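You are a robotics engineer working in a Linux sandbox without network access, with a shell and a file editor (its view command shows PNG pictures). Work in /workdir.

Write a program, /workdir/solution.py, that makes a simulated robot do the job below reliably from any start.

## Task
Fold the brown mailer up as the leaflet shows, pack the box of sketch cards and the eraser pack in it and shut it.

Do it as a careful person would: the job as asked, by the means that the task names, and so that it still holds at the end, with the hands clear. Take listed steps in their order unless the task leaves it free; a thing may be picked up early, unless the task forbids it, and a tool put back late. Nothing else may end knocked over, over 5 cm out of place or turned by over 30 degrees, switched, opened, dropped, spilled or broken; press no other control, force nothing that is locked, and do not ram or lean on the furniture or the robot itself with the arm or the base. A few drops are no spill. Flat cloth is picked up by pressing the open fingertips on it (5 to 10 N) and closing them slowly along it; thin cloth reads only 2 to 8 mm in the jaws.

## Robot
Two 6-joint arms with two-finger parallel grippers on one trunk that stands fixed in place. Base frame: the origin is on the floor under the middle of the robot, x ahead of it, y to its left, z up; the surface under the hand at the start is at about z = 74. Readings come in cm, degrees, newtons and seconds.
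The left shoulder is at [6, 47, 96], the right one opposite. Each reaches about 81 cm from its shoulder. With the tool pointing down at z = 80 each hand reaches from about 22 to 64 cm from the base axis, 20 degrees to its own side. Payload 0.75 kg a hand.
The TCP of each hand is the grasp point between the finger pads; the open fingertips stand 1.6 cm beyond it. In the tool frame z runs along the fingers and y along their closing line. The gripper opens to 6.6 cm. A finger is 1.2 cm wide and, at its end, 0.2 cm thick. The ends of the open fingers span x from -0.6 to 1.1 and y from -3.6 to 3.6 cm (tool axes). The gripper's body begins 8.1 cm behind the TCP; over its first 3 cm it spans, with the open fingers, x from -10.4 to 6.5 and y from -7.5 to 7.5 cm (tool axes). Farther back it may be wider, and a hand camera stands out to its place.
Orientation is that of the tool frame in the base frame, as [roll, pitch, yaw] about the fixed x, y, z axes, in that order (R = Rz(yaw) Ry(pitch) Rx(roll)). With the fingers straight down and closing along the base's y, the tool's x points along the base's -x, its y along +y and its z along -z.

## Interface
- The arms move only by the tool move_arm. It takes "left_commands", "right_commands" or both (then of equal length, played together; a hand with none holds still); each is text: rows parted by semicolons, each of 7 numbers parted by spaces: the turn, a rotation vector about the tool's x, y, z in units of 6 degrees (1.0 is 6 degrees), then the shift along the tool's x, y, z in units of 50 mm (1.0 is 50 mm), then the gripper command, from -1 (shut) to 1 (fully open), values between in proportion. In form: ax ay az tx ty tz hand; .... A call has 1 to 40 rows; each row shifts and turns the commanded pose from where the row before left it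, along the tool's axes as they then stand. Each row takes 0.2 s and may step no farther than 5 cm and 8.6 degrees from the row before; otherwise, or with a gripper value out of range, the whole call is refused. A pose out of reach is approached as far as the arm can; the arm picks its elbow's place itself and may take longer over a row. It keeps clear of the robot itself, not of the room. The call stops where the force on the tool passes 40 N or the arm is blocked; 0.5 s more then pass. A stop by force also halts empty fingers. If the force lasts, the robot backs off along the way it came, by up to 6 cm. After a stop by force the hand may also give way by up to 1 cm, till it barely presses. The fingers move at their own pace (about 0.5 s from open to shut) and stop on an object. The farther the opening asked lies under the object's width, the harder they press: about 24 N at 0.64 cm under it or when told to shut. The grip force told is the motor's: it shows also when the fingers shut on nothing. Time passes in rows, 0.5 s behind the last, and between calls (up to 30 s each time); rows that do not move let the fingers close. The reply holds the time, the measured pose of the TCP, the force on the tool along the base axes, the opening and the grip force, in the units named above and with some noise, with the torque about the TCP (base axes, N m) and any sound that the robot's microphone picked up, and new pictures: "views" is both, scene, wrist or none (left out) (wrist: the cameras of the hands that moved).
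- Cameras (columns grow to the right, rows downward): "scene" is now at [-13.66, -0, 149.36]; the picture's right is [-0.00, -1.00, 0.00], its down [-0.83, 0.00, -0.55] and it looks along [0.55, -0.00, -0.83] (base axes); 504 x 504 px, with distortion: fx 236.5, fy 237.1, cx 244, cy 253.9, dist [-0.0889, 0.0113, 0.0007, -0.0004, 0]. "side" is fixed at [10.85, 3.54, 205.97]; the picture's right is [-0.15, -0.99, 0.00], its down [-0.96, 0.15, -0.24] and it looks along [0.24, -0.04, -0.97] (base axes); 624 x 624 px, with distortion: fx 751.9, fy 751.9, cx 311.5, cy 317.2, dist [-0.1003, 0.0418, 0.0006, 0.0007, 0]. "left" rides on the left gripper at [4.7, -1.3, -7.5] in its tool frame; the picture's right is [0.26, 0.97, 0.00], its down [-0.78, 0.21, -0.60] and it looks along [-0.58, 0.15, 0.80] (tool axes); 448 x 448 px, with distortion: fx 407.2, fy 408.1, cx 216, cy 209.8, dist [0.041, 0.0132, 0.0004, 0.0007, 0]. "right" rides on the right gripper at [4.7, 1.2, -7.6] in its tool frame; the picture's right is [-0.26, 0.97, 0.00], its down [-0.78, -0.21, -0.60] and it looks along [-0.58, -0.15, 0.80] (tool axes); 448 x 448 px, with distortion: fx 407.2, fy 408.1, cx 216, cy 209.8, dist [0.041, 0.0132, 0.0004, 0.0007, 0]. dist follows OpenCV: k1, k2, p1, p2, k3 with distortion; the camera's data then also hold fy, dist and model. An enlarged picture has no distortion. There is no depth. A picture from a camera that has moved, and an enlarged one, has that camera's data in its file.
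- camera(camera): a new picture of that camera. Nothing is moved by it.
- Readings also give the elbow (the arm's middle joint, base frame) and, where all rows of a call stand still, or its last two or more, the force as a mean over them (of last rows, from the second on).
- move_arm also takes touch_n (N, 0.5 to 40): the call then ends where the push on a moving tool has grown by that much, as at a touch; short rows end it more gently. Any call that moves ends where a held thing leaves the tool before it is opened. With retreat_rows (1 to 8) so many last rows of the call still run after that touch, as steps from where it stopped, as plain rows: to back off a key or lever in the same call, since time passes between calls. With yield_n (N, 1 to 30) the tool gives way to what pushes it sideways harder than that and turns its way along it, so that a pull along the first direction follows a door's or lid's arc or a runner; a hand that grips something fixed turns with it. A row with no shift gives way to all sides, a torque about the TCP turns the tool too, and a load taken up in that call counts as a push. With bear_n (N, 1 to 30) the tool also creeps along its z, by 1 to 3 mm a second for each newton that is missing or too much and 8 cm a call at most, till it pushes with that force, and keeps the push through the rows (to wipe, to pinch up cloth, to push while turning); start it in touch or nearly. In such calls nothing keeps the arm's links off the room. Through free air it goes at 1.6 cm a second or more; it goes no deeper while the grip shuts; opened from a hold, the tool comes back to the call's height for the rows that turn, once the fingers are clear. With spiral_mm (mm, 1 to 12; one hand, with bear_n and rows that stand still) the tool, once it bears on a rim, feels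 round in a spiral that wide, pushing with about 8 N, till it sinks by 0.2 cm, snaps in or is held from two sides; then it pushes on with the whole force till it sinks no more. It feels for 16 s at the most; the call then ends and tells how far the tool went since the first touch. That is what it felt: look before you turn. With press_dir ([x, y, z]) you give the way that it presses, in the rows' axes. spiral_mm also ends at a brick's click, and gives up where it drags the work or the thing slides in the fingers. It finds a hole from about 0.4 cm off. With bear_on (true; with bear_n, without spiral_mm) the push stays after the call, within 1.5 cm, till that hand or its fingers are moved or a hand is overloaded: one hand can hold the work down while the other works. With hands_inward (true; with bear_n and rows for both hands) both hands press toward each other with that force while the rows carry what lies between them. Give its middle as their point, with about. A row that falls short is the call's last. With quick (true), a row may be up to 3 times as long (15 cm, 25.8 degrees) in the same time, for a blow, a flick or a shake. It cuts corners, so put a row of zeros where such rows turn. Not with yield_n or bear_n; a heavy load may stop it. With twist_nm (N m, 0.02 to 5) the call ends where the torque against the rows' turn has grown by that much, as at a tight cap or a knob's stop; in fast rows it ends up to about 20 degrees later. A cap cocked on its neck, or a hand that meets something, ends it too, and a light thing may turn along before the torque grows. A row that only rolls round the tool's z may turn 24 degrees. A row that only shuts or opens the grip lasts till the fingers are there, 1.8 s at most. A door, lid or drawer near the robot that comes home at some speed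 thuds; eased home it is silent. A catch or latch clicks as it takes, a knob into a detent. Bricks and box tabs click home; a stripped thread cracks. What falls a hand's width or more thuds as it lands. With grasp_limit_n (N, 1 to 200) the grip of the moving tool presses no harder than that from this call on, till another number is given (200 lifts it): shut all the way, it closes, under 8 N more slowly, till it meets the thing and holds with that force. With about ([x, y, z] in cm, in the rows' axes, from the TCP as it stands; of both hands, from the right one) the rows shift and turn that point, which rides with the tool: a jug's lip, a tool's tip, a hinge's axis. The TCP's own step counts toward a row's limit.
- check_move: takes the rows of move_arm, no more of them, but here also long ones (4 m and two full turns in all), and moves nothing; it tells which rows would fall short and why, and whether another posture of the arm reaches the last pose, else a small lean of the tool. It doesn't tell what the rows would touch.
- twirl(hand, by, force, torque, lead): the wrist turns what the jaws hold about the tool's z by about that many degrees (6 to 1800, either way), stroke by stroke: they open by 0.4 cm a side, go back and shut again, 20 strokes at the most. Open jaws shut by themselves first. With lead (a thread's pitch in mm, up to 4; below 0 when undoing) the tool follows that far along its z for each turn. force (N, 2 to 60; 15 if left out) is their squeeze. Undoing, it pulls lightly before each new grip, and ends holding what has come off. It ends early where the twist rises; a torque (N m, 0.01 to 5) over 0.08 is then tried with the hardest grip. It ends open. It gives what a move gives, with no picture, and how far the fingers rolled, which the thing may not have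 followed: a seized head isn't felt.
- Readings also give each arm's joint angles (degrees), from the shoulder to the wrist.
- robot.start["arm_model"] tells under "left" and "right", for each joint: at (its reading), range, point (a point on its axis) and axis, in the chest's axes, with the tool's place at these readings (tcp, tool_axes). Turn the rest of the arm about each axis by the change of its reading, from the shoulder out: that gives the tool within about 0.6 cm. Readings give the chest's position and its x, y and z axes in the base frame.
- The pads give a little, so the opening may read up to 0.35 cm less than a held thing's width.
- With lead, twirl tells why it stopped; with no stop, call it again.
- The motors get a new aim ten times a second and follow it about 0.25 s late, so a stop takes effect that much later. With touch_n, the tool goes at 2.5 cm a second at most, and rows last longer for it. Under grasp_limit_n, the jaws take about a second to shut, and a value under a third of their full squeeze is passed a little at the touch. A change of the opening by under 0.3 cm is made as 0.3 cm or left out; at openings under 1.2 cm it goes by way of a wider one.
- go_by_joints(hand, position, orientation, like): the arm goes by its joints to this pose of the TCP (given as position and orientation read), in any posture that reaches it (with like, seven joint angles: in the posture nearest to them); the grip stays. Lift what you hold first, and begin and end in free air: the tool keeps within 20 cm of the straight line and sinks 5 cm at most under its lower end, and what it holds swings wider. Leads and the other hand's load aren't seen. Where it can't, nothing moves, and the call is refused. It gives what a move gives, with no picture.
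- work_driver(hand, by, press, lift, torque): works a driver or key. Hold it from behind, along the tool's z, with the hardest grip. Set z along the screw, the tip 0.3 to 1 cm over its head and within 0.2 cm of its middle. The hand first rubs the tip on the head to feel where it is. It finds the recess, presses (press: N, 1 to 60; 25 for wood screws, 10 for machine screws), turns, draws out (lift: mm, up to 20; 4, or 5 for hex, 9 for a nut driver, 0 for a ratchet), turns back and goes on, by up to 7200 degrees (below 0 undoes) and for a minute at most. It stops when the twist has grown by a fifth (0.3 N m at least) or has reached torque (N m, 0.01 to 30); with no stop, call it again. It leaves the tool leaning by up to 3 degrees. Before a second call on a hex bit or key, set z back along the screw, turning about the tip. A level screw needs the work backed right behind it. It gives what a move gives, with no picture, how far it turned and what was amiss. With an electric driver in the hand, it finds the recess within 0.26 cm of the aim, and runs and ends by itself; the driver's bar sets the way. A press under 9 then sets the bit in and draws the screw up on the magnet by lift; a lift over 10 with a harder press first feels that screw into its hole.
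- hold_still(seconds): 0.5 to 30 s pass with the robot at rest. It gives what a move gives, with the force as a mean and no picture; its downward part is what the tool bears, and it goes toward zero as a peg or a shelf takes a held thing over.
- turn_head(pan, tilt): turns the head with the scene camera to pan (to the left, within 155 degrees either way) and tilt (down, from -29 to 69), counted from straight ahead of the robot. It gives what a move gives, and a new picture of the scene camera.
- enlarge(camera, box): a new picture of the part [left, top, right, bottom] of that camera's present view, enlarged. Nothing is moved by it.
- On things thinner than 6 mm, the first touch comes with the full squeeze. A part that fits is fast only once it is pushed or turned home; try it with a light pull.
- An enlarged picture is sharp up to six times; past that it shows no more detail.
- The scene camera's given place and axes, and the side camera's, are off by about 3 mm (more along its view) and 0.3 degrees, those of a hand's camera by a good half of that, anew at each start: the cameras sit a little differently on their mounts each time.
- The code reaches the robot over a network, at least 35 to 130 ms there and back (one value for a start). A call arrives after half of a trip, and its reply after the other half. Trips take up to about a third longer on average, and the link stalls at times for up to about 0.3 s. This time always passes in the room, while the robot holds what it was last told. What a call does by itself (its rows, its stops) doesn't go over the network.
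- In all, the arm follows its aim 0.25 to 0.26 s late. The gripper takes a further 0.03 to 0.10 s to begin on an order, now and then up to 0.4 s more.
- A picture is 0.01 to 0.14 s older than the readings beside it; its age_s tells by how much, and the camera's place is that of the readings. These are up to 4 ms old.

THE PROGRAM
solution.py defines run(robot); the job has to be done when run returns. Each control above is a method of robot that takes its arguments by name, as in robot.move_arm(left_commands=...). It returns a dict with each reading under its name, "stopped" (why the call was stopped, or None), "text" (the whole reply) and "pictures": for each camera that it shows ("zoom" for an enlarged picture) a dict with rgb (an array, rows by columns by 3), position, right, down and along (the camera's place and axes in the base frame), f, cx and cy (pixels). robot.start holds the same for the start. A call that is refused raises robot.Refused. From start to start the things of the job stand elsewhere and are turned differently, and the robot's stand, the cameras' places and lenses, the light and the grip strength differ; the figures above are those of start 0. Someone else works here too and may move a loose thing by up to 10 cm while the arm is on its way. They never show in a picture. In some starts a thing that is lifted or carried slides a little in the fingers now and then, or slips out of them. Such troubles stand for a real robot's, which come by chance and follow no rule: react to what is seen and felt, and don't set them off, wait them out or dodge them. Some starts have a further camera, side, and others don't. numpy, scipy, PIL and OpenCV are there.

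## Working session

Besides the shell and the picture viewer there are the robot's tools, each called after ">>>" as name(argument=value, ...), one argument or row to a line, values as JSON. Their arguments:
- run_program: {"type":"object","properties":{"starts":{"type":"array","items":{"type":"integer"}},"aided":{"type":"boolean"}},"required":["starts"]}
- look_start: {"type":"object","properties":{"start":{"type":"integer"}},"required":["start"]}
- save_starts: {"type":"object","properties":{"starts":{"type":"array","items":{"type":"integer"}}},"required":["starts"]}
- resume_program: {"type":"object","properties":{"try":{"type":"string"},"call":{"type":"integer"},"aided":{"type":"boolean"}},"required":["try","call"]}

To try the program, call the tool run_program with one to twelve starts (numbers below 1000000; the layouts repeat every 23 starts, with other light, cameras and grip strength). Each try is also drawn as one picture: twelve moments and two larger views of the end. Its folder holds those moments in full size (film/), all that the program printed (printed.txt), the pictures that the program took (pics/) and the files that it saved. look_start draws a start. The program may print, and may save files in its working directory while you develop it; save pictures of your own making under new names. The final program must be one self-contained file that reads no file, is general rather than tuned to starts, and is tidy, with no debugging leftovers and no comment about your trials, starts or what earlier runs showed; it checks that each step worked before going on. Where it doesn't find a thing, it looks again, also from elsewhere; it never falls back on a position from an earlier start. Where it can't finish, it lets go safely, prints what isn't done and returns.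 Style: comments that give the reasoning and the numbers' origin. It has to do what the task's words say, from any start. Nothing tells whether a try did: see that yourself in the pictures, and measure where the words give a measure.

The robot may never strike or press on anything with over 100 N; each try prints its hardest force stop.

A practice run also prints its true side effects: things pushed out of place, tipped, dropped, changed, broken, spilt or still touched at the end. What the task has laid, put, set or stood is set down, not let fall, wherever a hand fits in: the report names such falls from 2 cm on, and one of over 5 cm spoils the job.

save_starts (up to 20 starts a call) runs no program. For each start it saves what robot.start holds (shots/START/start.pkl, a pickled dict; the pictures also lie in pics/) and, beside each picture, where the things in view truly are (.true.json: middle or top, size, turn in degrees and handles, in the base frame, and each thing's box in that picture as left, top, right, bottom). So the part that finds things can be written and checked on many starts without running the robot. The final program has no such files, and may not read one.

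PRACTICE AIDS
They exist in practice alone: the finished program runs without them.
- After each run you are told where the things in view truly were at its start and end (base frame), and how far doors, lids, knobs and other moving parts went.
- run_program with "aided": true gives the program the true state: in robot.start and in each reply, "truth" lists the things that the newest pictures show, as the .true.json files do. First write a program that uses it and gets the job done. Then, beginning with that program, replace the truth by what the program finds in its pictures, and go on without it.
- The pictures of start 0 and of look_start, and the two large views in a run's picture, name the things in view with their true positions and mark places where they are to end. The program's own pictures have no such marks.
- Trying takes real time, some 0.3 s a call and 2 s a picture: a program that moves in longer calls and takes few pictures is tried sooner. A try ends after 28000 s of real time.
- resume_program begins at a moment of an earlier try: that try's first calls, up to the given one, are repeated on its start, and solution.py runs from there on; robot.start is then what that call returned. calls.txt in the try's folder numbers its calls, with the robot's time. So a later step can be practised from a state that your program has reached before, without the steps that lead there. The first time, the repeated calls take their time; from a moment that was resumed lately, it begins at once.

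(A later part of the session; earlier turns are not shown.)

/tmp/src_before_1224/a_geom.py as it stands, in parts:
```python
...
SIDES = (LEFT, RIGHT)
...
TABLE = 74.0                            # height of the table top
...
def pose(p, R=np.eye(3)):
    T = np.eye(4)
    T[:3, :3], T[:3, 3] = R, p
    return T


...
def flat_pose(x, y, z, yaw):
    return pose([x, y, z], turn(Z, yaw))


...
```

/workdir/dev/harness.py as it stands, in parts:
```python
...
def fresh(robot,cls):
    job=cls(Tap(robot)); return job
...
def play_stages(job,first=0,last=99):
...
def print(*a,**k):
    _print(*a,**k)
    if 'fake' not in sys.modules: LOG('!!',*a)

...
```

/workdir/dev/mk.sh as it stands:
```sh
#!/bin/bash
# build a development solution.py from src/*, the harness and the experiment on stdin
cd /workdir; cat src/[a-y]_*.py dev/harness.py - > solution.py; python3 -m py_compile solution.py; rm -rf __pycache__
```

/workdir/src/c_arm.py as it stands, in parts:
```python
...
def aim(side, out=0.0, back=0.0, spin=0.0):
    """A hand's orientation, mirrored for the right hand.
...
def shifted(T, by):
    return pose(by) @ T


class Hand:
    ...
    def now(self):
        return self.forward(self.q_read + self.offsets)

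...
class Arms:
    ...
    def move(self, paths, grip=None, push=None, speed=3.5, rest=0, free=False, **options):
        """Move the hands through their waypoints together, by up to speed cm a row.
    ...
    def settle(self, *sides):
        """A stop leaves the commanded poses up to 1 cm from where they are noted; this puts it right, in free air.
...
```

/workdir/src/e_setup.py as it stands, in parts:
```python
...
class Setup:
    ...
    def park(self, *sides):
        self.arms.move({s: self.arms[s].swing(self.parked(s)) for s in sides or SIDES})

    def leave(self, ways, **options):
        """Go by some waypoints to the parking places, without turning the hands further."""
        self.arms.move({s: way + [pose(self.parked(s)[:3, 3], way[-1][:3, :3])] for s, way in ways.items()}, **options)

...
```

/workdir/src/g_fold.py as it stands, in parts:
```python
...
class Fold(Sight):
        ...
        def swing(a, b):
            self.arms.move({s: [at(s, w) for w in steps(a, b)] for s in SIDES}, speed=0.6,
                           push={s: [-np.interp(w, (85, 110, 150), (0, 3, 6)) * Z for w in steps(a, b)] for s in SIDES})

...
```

```bash
cd /workdir && cat runs/080_start73/log.txt | grep -v "withdraw\|keys" | cut -c1-170
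```

```text
==== stage 6
  #185 come:934<hold | l -1.8 2.7 2.3 lag 0.1 0.5 -0.9 F -0 -1 2 o0.00
!! Looking again, as the left hand did not get where it was meant to.
LOOK #192 t534 (39.67 -5.44 -1.4) err (-0.03 0.03 -0.2) tilt 0 misfit [0.5] FEr=-14 BEr=-16
  #193 come:934<hold | l -2.1 2.9 1.9 lag 0.4 0.3 -0.4 F -1 1 2 o0.00
  #195 hold:958<hold_floor | l -2.0 2.8 0.3 lag 0.3 0.4 -0.1 F -2 3 17 o0.00
  #196 come:934<fold_ear | r -12.0 -15.3 5.2 lag 0.1 -0.1 -0.1 F -2 -2 2 o4.38
  #197 fold_ear:1474<fold_ears | r -12.2 -12.0 1.8 lag -0.0 0.0 -0.2 F -1 -2 2 o4.38
  #198 sweep:1469<fold_ear | r -4.6 -9.5 2.3 lag -0.1 0.2 0.0 F -2 -4 -0 o4.38
  #199 sweep:1469<fold_ear | r -5.6 -7.0 3.2 lag -0.2 0.3 -0.1 F -0 -2 -2 o2.31
  #200 fold_ear:1480<fold_ears | r -5.5 -6.9 3.3 lag -0.2 0.2 -0.2 F -1 -1 -1 o0.53
  #201 sweep:1469<fold_ear | r -4.9 -10.2 2.1 lag 0.2 -0.0 -0.1 F 1 1 2 o4.44
  #202 leave:927<fold_ear | r -7.7 -21.7 30.1 lag 0.5 -0.0 -0.1 F -1 1 -4 o4.44
  #203 come:934<fold_ear | r 12.7 -15.2 5.1 lag 0.1 -0.2 0.1 F -5 -2 2 o4.44
  #204 fold_ear:1474<fold_ears | r 12.6 -11.8 1.6 lag 0.3 -0.0 -0.0 F -4 -2 2 o4.44
  #205 sweep:1469<fold_ear | r 4.6 -9.6 2.2 lag -0.1 0.3 -0.1 F -3 -2 2 o4.44
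  #206 sweep:1469<fold_ear | r 5.6 -7.1 3.0 lag -0.2 0.4 0.0 F -4 -2 3 o2.27
  #207 fold_ear:1480<fold_ears | r 5.9 -7.1 3.1 lag -0.5 0.4 -0.1 F -2 -4 3 o0.45
  #208 sweep:1469<fold_ear | r 4.4 -10.2 2.0 lag 0.1 0.0 -0.1 F 4 2 -4 o4.38
  #209 leave:927<fold_ear | r -7.5 -22.0 30.1 lag 0.4 0.2 -0.1 F -1 1 -3 o4.38
  #210 leave:927<unhold | l -8.7 31.9 30.8 lag 0.2 0.4 -0.8 F 3 -2 0 o0.00
LOOK #211 t591 (39.74 -5.44 -1.4) err (-0.06 0.03 -0.2) tilt 0 misfit [0.0] FEr=93 BEr=93
saved s6 call 211 t 590.6
==== stage 7
  #213 come:934<lift_side | l -2.7 19.9 4.3 lag -0.5 0.6 -0.7 F -1 2 2 o3.46 | r -6.3 -2.4 6.4 lag 0.1 -0.1 -0.1 F 1 1 3 o3.39
!! Looking again, as the left hand did not get where it was meant to.
LOOK #223 t626 (39.71 -5.44 -1.4) err (-0.09 0.03 -0.2) tilt 0 misfit [0.0] Oul=1 Inl=-2
  #225 come:934<lift_side | l -2.8 20.1 4.1 lag -0.4 0.4 -0.5 F -3 3 2 o3.67 | r -6.5 -2.5 6.4 lag 0.3 -0.0 -0.1 F -0 -0 1 o3.39
  #227 lift_side:1502<lock_side | l -2.9 20.2 2.0 lag -0.3 0.3 -0.4 F -2 2 2 o3.67 | r -6.4 -2.6 2.8 lag 0.2 0.1 -0.0 F 0 1 2 o3.39
  #228 pinch:947<lift_side | r -6.4 -2.6 2.8 lag 0.2 0.1 0.0 F 0 1 4 o0.21
  #229 lift_side:1504<lock_side | r -6.2 -2.7 4.2 lag 0.0 0.2 0.1 F 3 4 -3 o0.17
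  #230 lift_side:1505<lock_side | l -3.0 17.7 1.8 lag -0.2 0.2 -0.2 F -2 3 1 o3.67
  #231 lift_side:1506<lock_side | l -3.0 16.9 4.4 lag -0.2 -0.1 -0.0 F -1 1 -3 o3.39 | r -6.1 -2.7 2.7 lag -0.1 0.2 0.1 F -2 -4 8 o0.17
  #232 lift_side:1507<lock_side | l -2.9 8.8 9.2 lag -0.3 -0.3 0.1 F -4 5 2 o3.39
  #233 lift_side:1508<lock_side | l -3.2 18.8 9.7 lag 0.0 0.3 -0.2 F 3 -2 -2 o3.39
  #234 lift_side:1509<lock_side | r -6.3 -2.9 2.3 lag 0.1 0.4 0.5 F -2 -3 -0 o3.50
  #235 leave:927<lift_side | l -8.7 32.1 30.3 lag 0.2 0.1 -0.3 F -0 -1 -2 o3.39 | r -7.6 -22.1 30.2 lag 0.4 0.3 -0.2 F -0 1 -3 o3.50
LOOK #236 t658 (39.49 -5.58 -1.9) err (0.01 0.10 -0.3) tilt 0 misfit [0.1] front=89 Oul=36 Inl=6/1
  #237 come:934<hold | r -1.9 -3.4 1.2 lag 0.2 0.2 0.2 F 1 0 2 o0.00
  #239 hold:958<hold_floor | r -1.7 -3.3 0.4 lag 0.0 0.1 -0.2 F -4 -7 22 o0.00
  #240 come:934<roll_side | l -2.7 22.4 4.4 lag -0.3 0.3 -0.5 F -3 1 2 o1.29
  #241 roll_side:1556<lock_side | l -4.2 10.5 8.5 lag -0.3 -0.4 0.1 F -3 5 1 o6.58
  #242 roll_side:1556<lock_side | l -3.3 7.7 4.8 lag -0.3 -0.1 -0.2 F -3 4 4 o6.33
!! Looking again, as injected.
LOOK #252 t705 (39.46 -5.43 -1.9) err (-0.06 0.04 0.1) tilt 0 misfit [0.0] Oul=53 Rml=16 Inl=18/1
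  #253 come:934<hold | r -1.5 -3.4 1.7 lag -0.2 0.2 -0.2 F 1 1 1 o0.00
  #255 hold:958<hold_floor | r -1.4 -3.3 0.4 lag -0.3 0.1 -0.2 F -3 -5 22 o0.00
  #256 come:934<roll_side | l -5.0 20.8 6.5 lag 0.2 -0.1 0.0 F 1 -1 3 o6.61
  #257 roll_side:1556<lock_side | l -3.6 8.8 6.3 lag -0.1 -0.3 0.1 F -3 4 2 o6.58
  #258 roll_side:1556<lock_side | l -3.5 7.7 4.7 lag -0.2 -0.0 -0.1 F -2 3 4 o6.33
  #259 roll_side:1556<lock_side | l -2.4 7.6 2.4 lag 0.0 -0.3 0.7 F -2 5 4 o4.48
  #260 roll_side:1556<lock_side | l -2.7 8.2 1.3 lag 0.3 0.2 0.3 F 3 -7 4 o2.42
  #261 roll_side:1559<lock_side | l -2.7 8.2 1.3 lag 0.3 0.7 0.0 F -3 2 2 o2.38
  #262 roll_side:1562<lock_side | l -2.6 8.9 1.3 lag 0.2 0.1 -0.0 F -4 5 8 o0.88
  #263 roll_side:1563<lock_side | l -2.6 8.9 1.3 lag 0.2 0.1 -0.0 F 2 -5 0 o0.88
   >> heard: click, click
  #264 roll_side:1568<lock_side | l -2.6 8.9 1.2 lag 0.2 0.0 0.1 F -5 6 10 o0.91
  #265 roll_side:1569<lock_side | l -2.4 9.2 0.8 lag 0.0 -0.2 0.5 F 4 -5 -2 o1.61
  #266 roll_side:1570<lock_side | l -2.5 9.1 0.8 lag 0.1 -0.1 0.5 F 4 -4 -2 o3.01
  #267 leave:927<roll_side | l -8.7 32.0 30.1 lag 0.2 0.2 -0.1 F 3 -3 2 o3.01
  #268 leave:927<unhold | r -6.8 -21.8 30.3 lag 0.1 0.0 -0.3 F -2 -0 -3 o0.00
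LOOK #269 t753 (39.43 -5.40 -2.1) err (-0.17 0.07 0.3) tilt 0 misfit [0.0] tuck=2 Oul=90 Inl=94 Wgl=-0
saved s7 call 269 t 752.7
==== stage 8
  #271 come:934<lift_side | l -5.9 2.6 6.1 lag -0.0 -0.1 0.2 F 1 -0 2 o3.60 | r -3.0 -20.7 3.7 lag -0.2 0.2 -0.2 F -3 -1 3 o3.50
  #273 lift_side:1502<lock_side | l -6.0 2.6 2.7 lag 0.1 -0.1 0.1 F 1 -0 2 o3.60 | r -3.2 -20.5 1.7 lag -0.0 0.0 -0.1 F -3 -2 3 o3.50
  #274 pinch:947<lift_side | l -6.1 2.7 2.4 lag 0.2 -0.2 0.4 F -2 4 2 o0.21
  #275 lift_side:1504<lock_side | l -6.0 2.7 3.6 lag 0.1 -0.2 0.7 F 4 -6 -3 o0.17
  #276 lift_side:1505<lock_side | r -3.1 -18.0 1.6 lag -0.1 0.1 0.0 F -3 -3 2 o3.50
  #277 lift_side:1506<lock_side | l -5.8 2.7 2.4 lag -0.1 -0.2 0.4 F -0 1 7 o0.17 | r -3.0 -17.0 4.2 lag -0.2 0.3 0.2 F -1 -3 -3 o3.53
  #278 lift_side:1507<lock_side | r -3.1 -8.7 9.0 lag -0.1 0.3 0.2 F -4 -4 1 o3.53
  #279 lift_side:1508<lock_side | r -3.2 -19.0 9.7 lag -0.0 -0.1 -0.2 F 4 2 -2 o3.50
  #280 lift_side:1509<lock_side | l -6.1 2.9 1.7 lag 0.2 -0.4 1.1 F -0 2 -0 o3.50
  #281 leave:927<lift_side | l -8.8 31.9 30.1 lag 0.2 0.3 -0.1 F 3 -3 1 o3.50 | r -6.9 -21.9 30.1 lag 0.2 0.0 -0.1 F 0 0 -3 o3.50
LOOK #282 t789 (39.43 -5.40 -2.4) err (-0.07 0.08 0.0) tilt 0 misfit [0.0] Our=39 Inr=1
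  #283 come:934<hold | l -2.1 3.5 1.3 lag 0.4 -0.3 0.2 F -1 1 2 o0.00
  #285 hold:958<hold_floor | l -1.8 3.1 0.3 lag 0.1 0.1 -0.0 F -5 7 22 o0.00
  #286 come:934<roll_side | r -2.9 -22.3 4.4 lag -0.2 -0.2 0.1 F -3 -1 3 o1.29
  #287 roll_side:1556<lock_side | r -4.2 -10.5 8.5 lag -0.3 0.5 0.0 F -3 -4 2 o6.54
  #288 roll_side:1556<lock_side | r -3.4 -8.0 4.8 lag -0.3 0.3 -0.1 F -2 -4 5 o6.58
  #289 roll_side:1556<lock_side | r -2.4 -7.6 2.8 lag 0.0 0.3 0.4 F -2 -4 3 o4.48
!! Looking again, as injected.
LOOK #299 t838 (39.25 -5.53 -2.4) err (-0.15 0.05 0.0) tilt 0 misfit [0.0] Our=54/51 Rmr=32/54 Inr=33/11
  #300 come:934<hold | l -1.7 3.2 1.4 lag -0.0 0.0 0.0 F 1 0 2 o0.00
  #302 hold:958<hold_floor | l -1.6 3.1 0.3 lag -0.1 0.1 -0.0 F -2 3 20 o0.00
  #303 come:934<roll_side | r -4.8 -18.9 6.6 lag -0.0 0.3 0.1 F 0 0 2 o6.58
  #304 roll_side:1556<lock_side | r -3.7 -8.0 4.5 lag -0.1 0.2 0.1 F -2 -3 3 o6.58
  #305 roll_side:1556<lock_side | r -3.6 -7.8 4.6 lag -0.1 0.1 0.0 F -2 -1 0 o6.30
  #306 roll_side:1556<lock_side | r -2.6 -7.5 2.6 lag 0.2 0.2 0.5 F -3 -3 3 o4.23
  #307 roll_side:1556<lock_side | r -2.6 -8.2 1.5 lag 0.2 -0.2 -0.0 F -0 2 15 o2.48
  #308 roll_side:1559<lock_side | r -2.6 -8.2 1.5 lag 0.2 -0.7 -0.2 F -3 -1 3 o2.48
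  #309 roll_side:1562<lock_side | r -2.6 -8.3 1.6 lag 0.2 -0.7 -0.3 F -2 -3 4 o2.38
  #310 roll_side:1563<lock_side | r -2.6 -8.9 1.7 lag 0.2 -0.1 -0.4 F -0 0 3 o1.01
   >> heard: click, click
  #311 roll_side:1568<lock_side | r -2.5 -9.0 1.5 lag 0.1 0.1 -0.2 F -5 -7 16 o0.91
  #312 roll_side:1569<lock_side | r -2.4 -9.0 1.1 lag 0.0 0.0 0.2 F 3 4 -2 o1.61
  #313 roll_side:1570<lock_side | r -2.4 -8.9 1.1 lag -0.0 -0.1 0.2 F 1 2 0 o3.01
  #314 leave:927<roll_side | r -6.3 -21.6 30.0 lag -0.0 -0.1 -0.0 F -1 -0 -2 o3.01
  #315 leave:927<unhold | l -8.7 32.0 30.2 lag 0.1 0.2 -0.2 F 2 -2 1 o0.00
LOOK #316 t886 (39.24 -5.57 -2.4) err (-0.15 0.01 0.0) tilt 0 misfit [0.0] Wgl=4/0 Our=90 Inr=94/99
saved s8 call 316 t 886.5
!! all done, t=886
```

```bash
cd /workdir && dev/mk.sh <<'EOF'
class J(Logged,Job): pass
def run(robot):
    job=fresh(robot,J); A=job.arms; job.M=flat_pose(39.5,0,74,0)
    A.move({s: shifted(A[s].now, max(0, TABLE + 26 - A[s].now[2, 3]) * Z) for s in SIDES}); job.park()
    def probe(label):
        T={s:pose([38,s*20,90],aim(s,22,-8,0)) for s in SIDES}
        A.move({s:A[s].swing(shifted(T[s],5*Z))+[T[s]] for s in SIDES},rest=1)
        print(label,*['%s %s'%(A[s].lag,(A[s].q_goal-A[s].q_read)) for s in SIDES])
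        job.leave({s:[shifted(T[s],5*Z)] for s in SIDES})
    probe('base'); probe('base')
    for k in range(4):
        A.stopped.update(SIDES); b={s:(A[s].sent.copy(),A[s].reading.copy()) for s in SIDES}; A.settle(*SIDES)
        print('  moved by',*[(A[s].reading-b[s][1])[:3,3] for s in SIDES],'sent by',*[(A[s].sent-b[s][0])[:3,3] for s in SIDES],A.stopped)
        probe('resync')
        if k==1: job.park()
EOF
```

```text
(no output)
```

>>> run_program(
  starts=[0],
  aided=true,
)

```text
start 0: the program ran to its end; ended at 39 s after 23 calls; force stops 0; side effects: none; picture: runs/081_start0/film.png
truly, at the start (base frame, cm): brown mailer middle [31.8, -3.1, 74.1], turned -107.0 degrees; box of sketch cards middle [51.7, -25.3, 74.9], turned 31.0 degrees; brown mailer inside top [32.2, -3.2, 74.3], turned -107.0 degrees; eraser pack middle [53.6, 14.7, 74.9], turned -160.0 degrees; brown mailer left outer wall middle [35.3, 8.4, 74.1], turned to -0.0 degrees (shut 90.0, open 0.0); brown mailer left wall top middle [36.1, 11.2, 74.1], turned to 0.0 degrees (shut 90.0, open 0.0); brown mailer left inner wall middle [37.0, 14.0, 74.1], turned to 0.0 degrees (shut 90.0, open 0.0); brown mailer left front ear middle [27.1, 10.4, 74.1], turned to -0.0 degrees (shut 90.0, open 0.0); brown mailer left back ear middle [43.2, 5.5, 74.1], turned to 0.0 degrees (shut 90.0, open 0.0); brown mailer front wall middle [23.6, -0.7, 74.1], turned to 0.0 degrees (shut 90.0, open 0.0); brown mailer back wall middle [40.0, -5.6, 74.1], turned to -0.0 degrees (shut 90.0, open 0.0); brown mailer left lid wing middle [51.1, 1.6, 74.1], turned to 0.0 degrees (shut 90.0, open 0.0); brown mailer right outer wall middle [28.3, -14.6, 74.1], turned to -0.0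 degrees (shut 90.0, open 0.0); brown mailer right wall top middle [27.5, -17.5, 74.1], turned to 0.0 degrees (shut 90.0, open 0.0); brown mailer right front ear middle [20.4, -11.8, 74.1], turned to -0.0 degrees (shut 90.0, open 0.0); brown mailer lid middle [48.0, -8.0, 74.1], turned to -0.0 degrees (shut 90.0, open 0.0)
truly, at the end (base frame, cm): brown mailer middle [31.8, -3.1, 74.1], turned -107.0 degrees; box of sketch cards middle [51.7, -25.3, 74.9], turned 31.0 degrees; brown mailer inside top [32.2, -3.2, 74.3], turned -107.0 degrees; eraser pack middle [53.6, 14.7, 74.9], turned -160.0 degrees; board clip middle [45.8, 34.5, 77.9], turned -90.0 degrees; stump cup middle [34.0, 41.0, 77.0], turned -80.0 degrees; brown mailer right inner wall middle [26.6, -20.3, 74.1], turned to 0.0 degrees (shut 90.0, open 0.0); brown mailer right wall top middle [27.5, -17.5, 74.1], turned to 0.0 degrees (shut 90.0, open 0.0); brown mailer right back ear middle [36.5, -16.7, 74.1], turned to 0.0 degrees (shut 90.0, open 0.0); drawing board middle [53.0, 38.5, 82.2], turned -90.0 degrees; brown mailer right outer wall middle [28.3, -14.6, 74.1], turned to -0.0 degrees (shut 90.0, open 0.0); board clip middle [45.8, 42.5, 77.9], turned -90.0 degrees; brown mailer left inner wall middle [37.0, 14.0, 74.1], turned to 0.0 degrees (shut 90.0, open 0.0); brown mailer right lid wing middle [45.3, -17.8, 74.1], turned to 0.0 degrees (shut 90.0, open 0.0); brown mailer left wall top middle [36.1, 11.2, 74.1], turned to 0.0 degrees (shut 90.0, open 0.0); brown mailer left front ear middle [27.1, 10.4, 74.1], turned to -0.0 degrees (shut 90.0, open 0.0)
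truly, parts that move: brown mailer left outer wall turns from 90 (shut) to 0 (open) degrees: -0 at the start, -0 to -0 on the way, -0 at the end; brown mailer left wall top turns from 90 (shut) to 0 (open) degrees: 0 at the start, 0 to 0 on the way, 0 at the end; brown mailer left inner wall turns from 90 (shut) to 0 (open) degrees: 0 at the start, 0 to 0 on the way, 0 at the end; brown mailer left front ear turns from 90 (shut) to 0 (open) degrees: -0 at the start, -0 to -0 on the way, -0 at the end; brown mailer left back ear turns from 90 (shut) to 0 (open) degrees: 0 at the start, 0 to 0 on the way, 0 at the end; brown mailer front wall turns from 90 (shut) to 0 (open) degrees: 0 at the start, 0 to 0 on the way, 0 at the end; brown mailer back wall turns from 90 (shut) to 0 (open) degrees: -0 at the start, -0 to -0 on the way, -0 at the end; brown mailer left lid wing turns from 90 (shut) to 0 (open) degrees: 0 at the start, 0 to 0 on the way, 0 at the end
base [ 0.22 -0.08  0.06] [-0.09  0.26 -0.44  0.03  0.06 -0.1 ] [0.14 0.06 0.15] [-0.05  0.05 -0.35 -0.03  0.16  0.02]
base [ 0.18 -0.03  0.11] [-0.12 -0.06 -0.03  0.21 -0.35 -0.39] [ 0.24 -0.04  0.08] [-0.18  0.15 -0.37 -0.19  0.12  0.41]
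  moved by [-0.05  0.07 -0.13] [-0.03 -0.05 -0.19] sent by [-0.12 -0.12 -0.62] [ 0.12  0.14 -0.61] set()
resync [-0.05 -0.24  0.04] [ 0.18  0.2  -0.32  0.29  0.23  0.1 ] [ 0.01 -0.03  0.06] [-0.16 -0.09  0.04  0.31  0.06 -0.23]
  moved by [-0.04  0.05 -0.27] [-0.05 -0.1  -0.04] sent by [-0.17 -0.33 -0.79] [-0.32  0.05 -0.46] set()
resync [ 0.2  -0.07 -0.1 ] [-0.08  0.54 -0.57 -0.07  0.28  0.29] [0.15 0.13 0.19] [ 0.11  0.12 -0.62 -0.41  0.4   0.41]
  moved by [ 0.02  0.01 -0.04] [ 0.02 -0.01 -0.04] sent by [-0.17  0.32 -0.1 ] [-0.19 -0.27 -0.39] set()
resync [ 0.16 -0.13  0.16] [ 0.01  0.21 -0.63 -0.11  0.44  0.02] [0.22 0.06 0.1 ] [-0.08  0.28 -0.65 -0.24  0.42  0.11]
  moved by [-0.06  0.09 -0.15] [-0.07 -0.08 -0.01] sent by [-0.13 -0.14 -0.7 ] [-0.12  0.1  -0.41] set()
resync [ 0.12 -0.12  0.18] [-0.05  0.08 -0.45  0.14  0.33  0.07] [0.11 0.08 0.16] [-0.04  0.07 -0.41  0.04  0.31 -0.07]
```

```bash
cd /workdir && dev/mk.sh <<'EOF'
class J(Logged,Job): pass
def run(robot): play_stages(fresh(robot,J))
EOF
```

```text
(no output)
```

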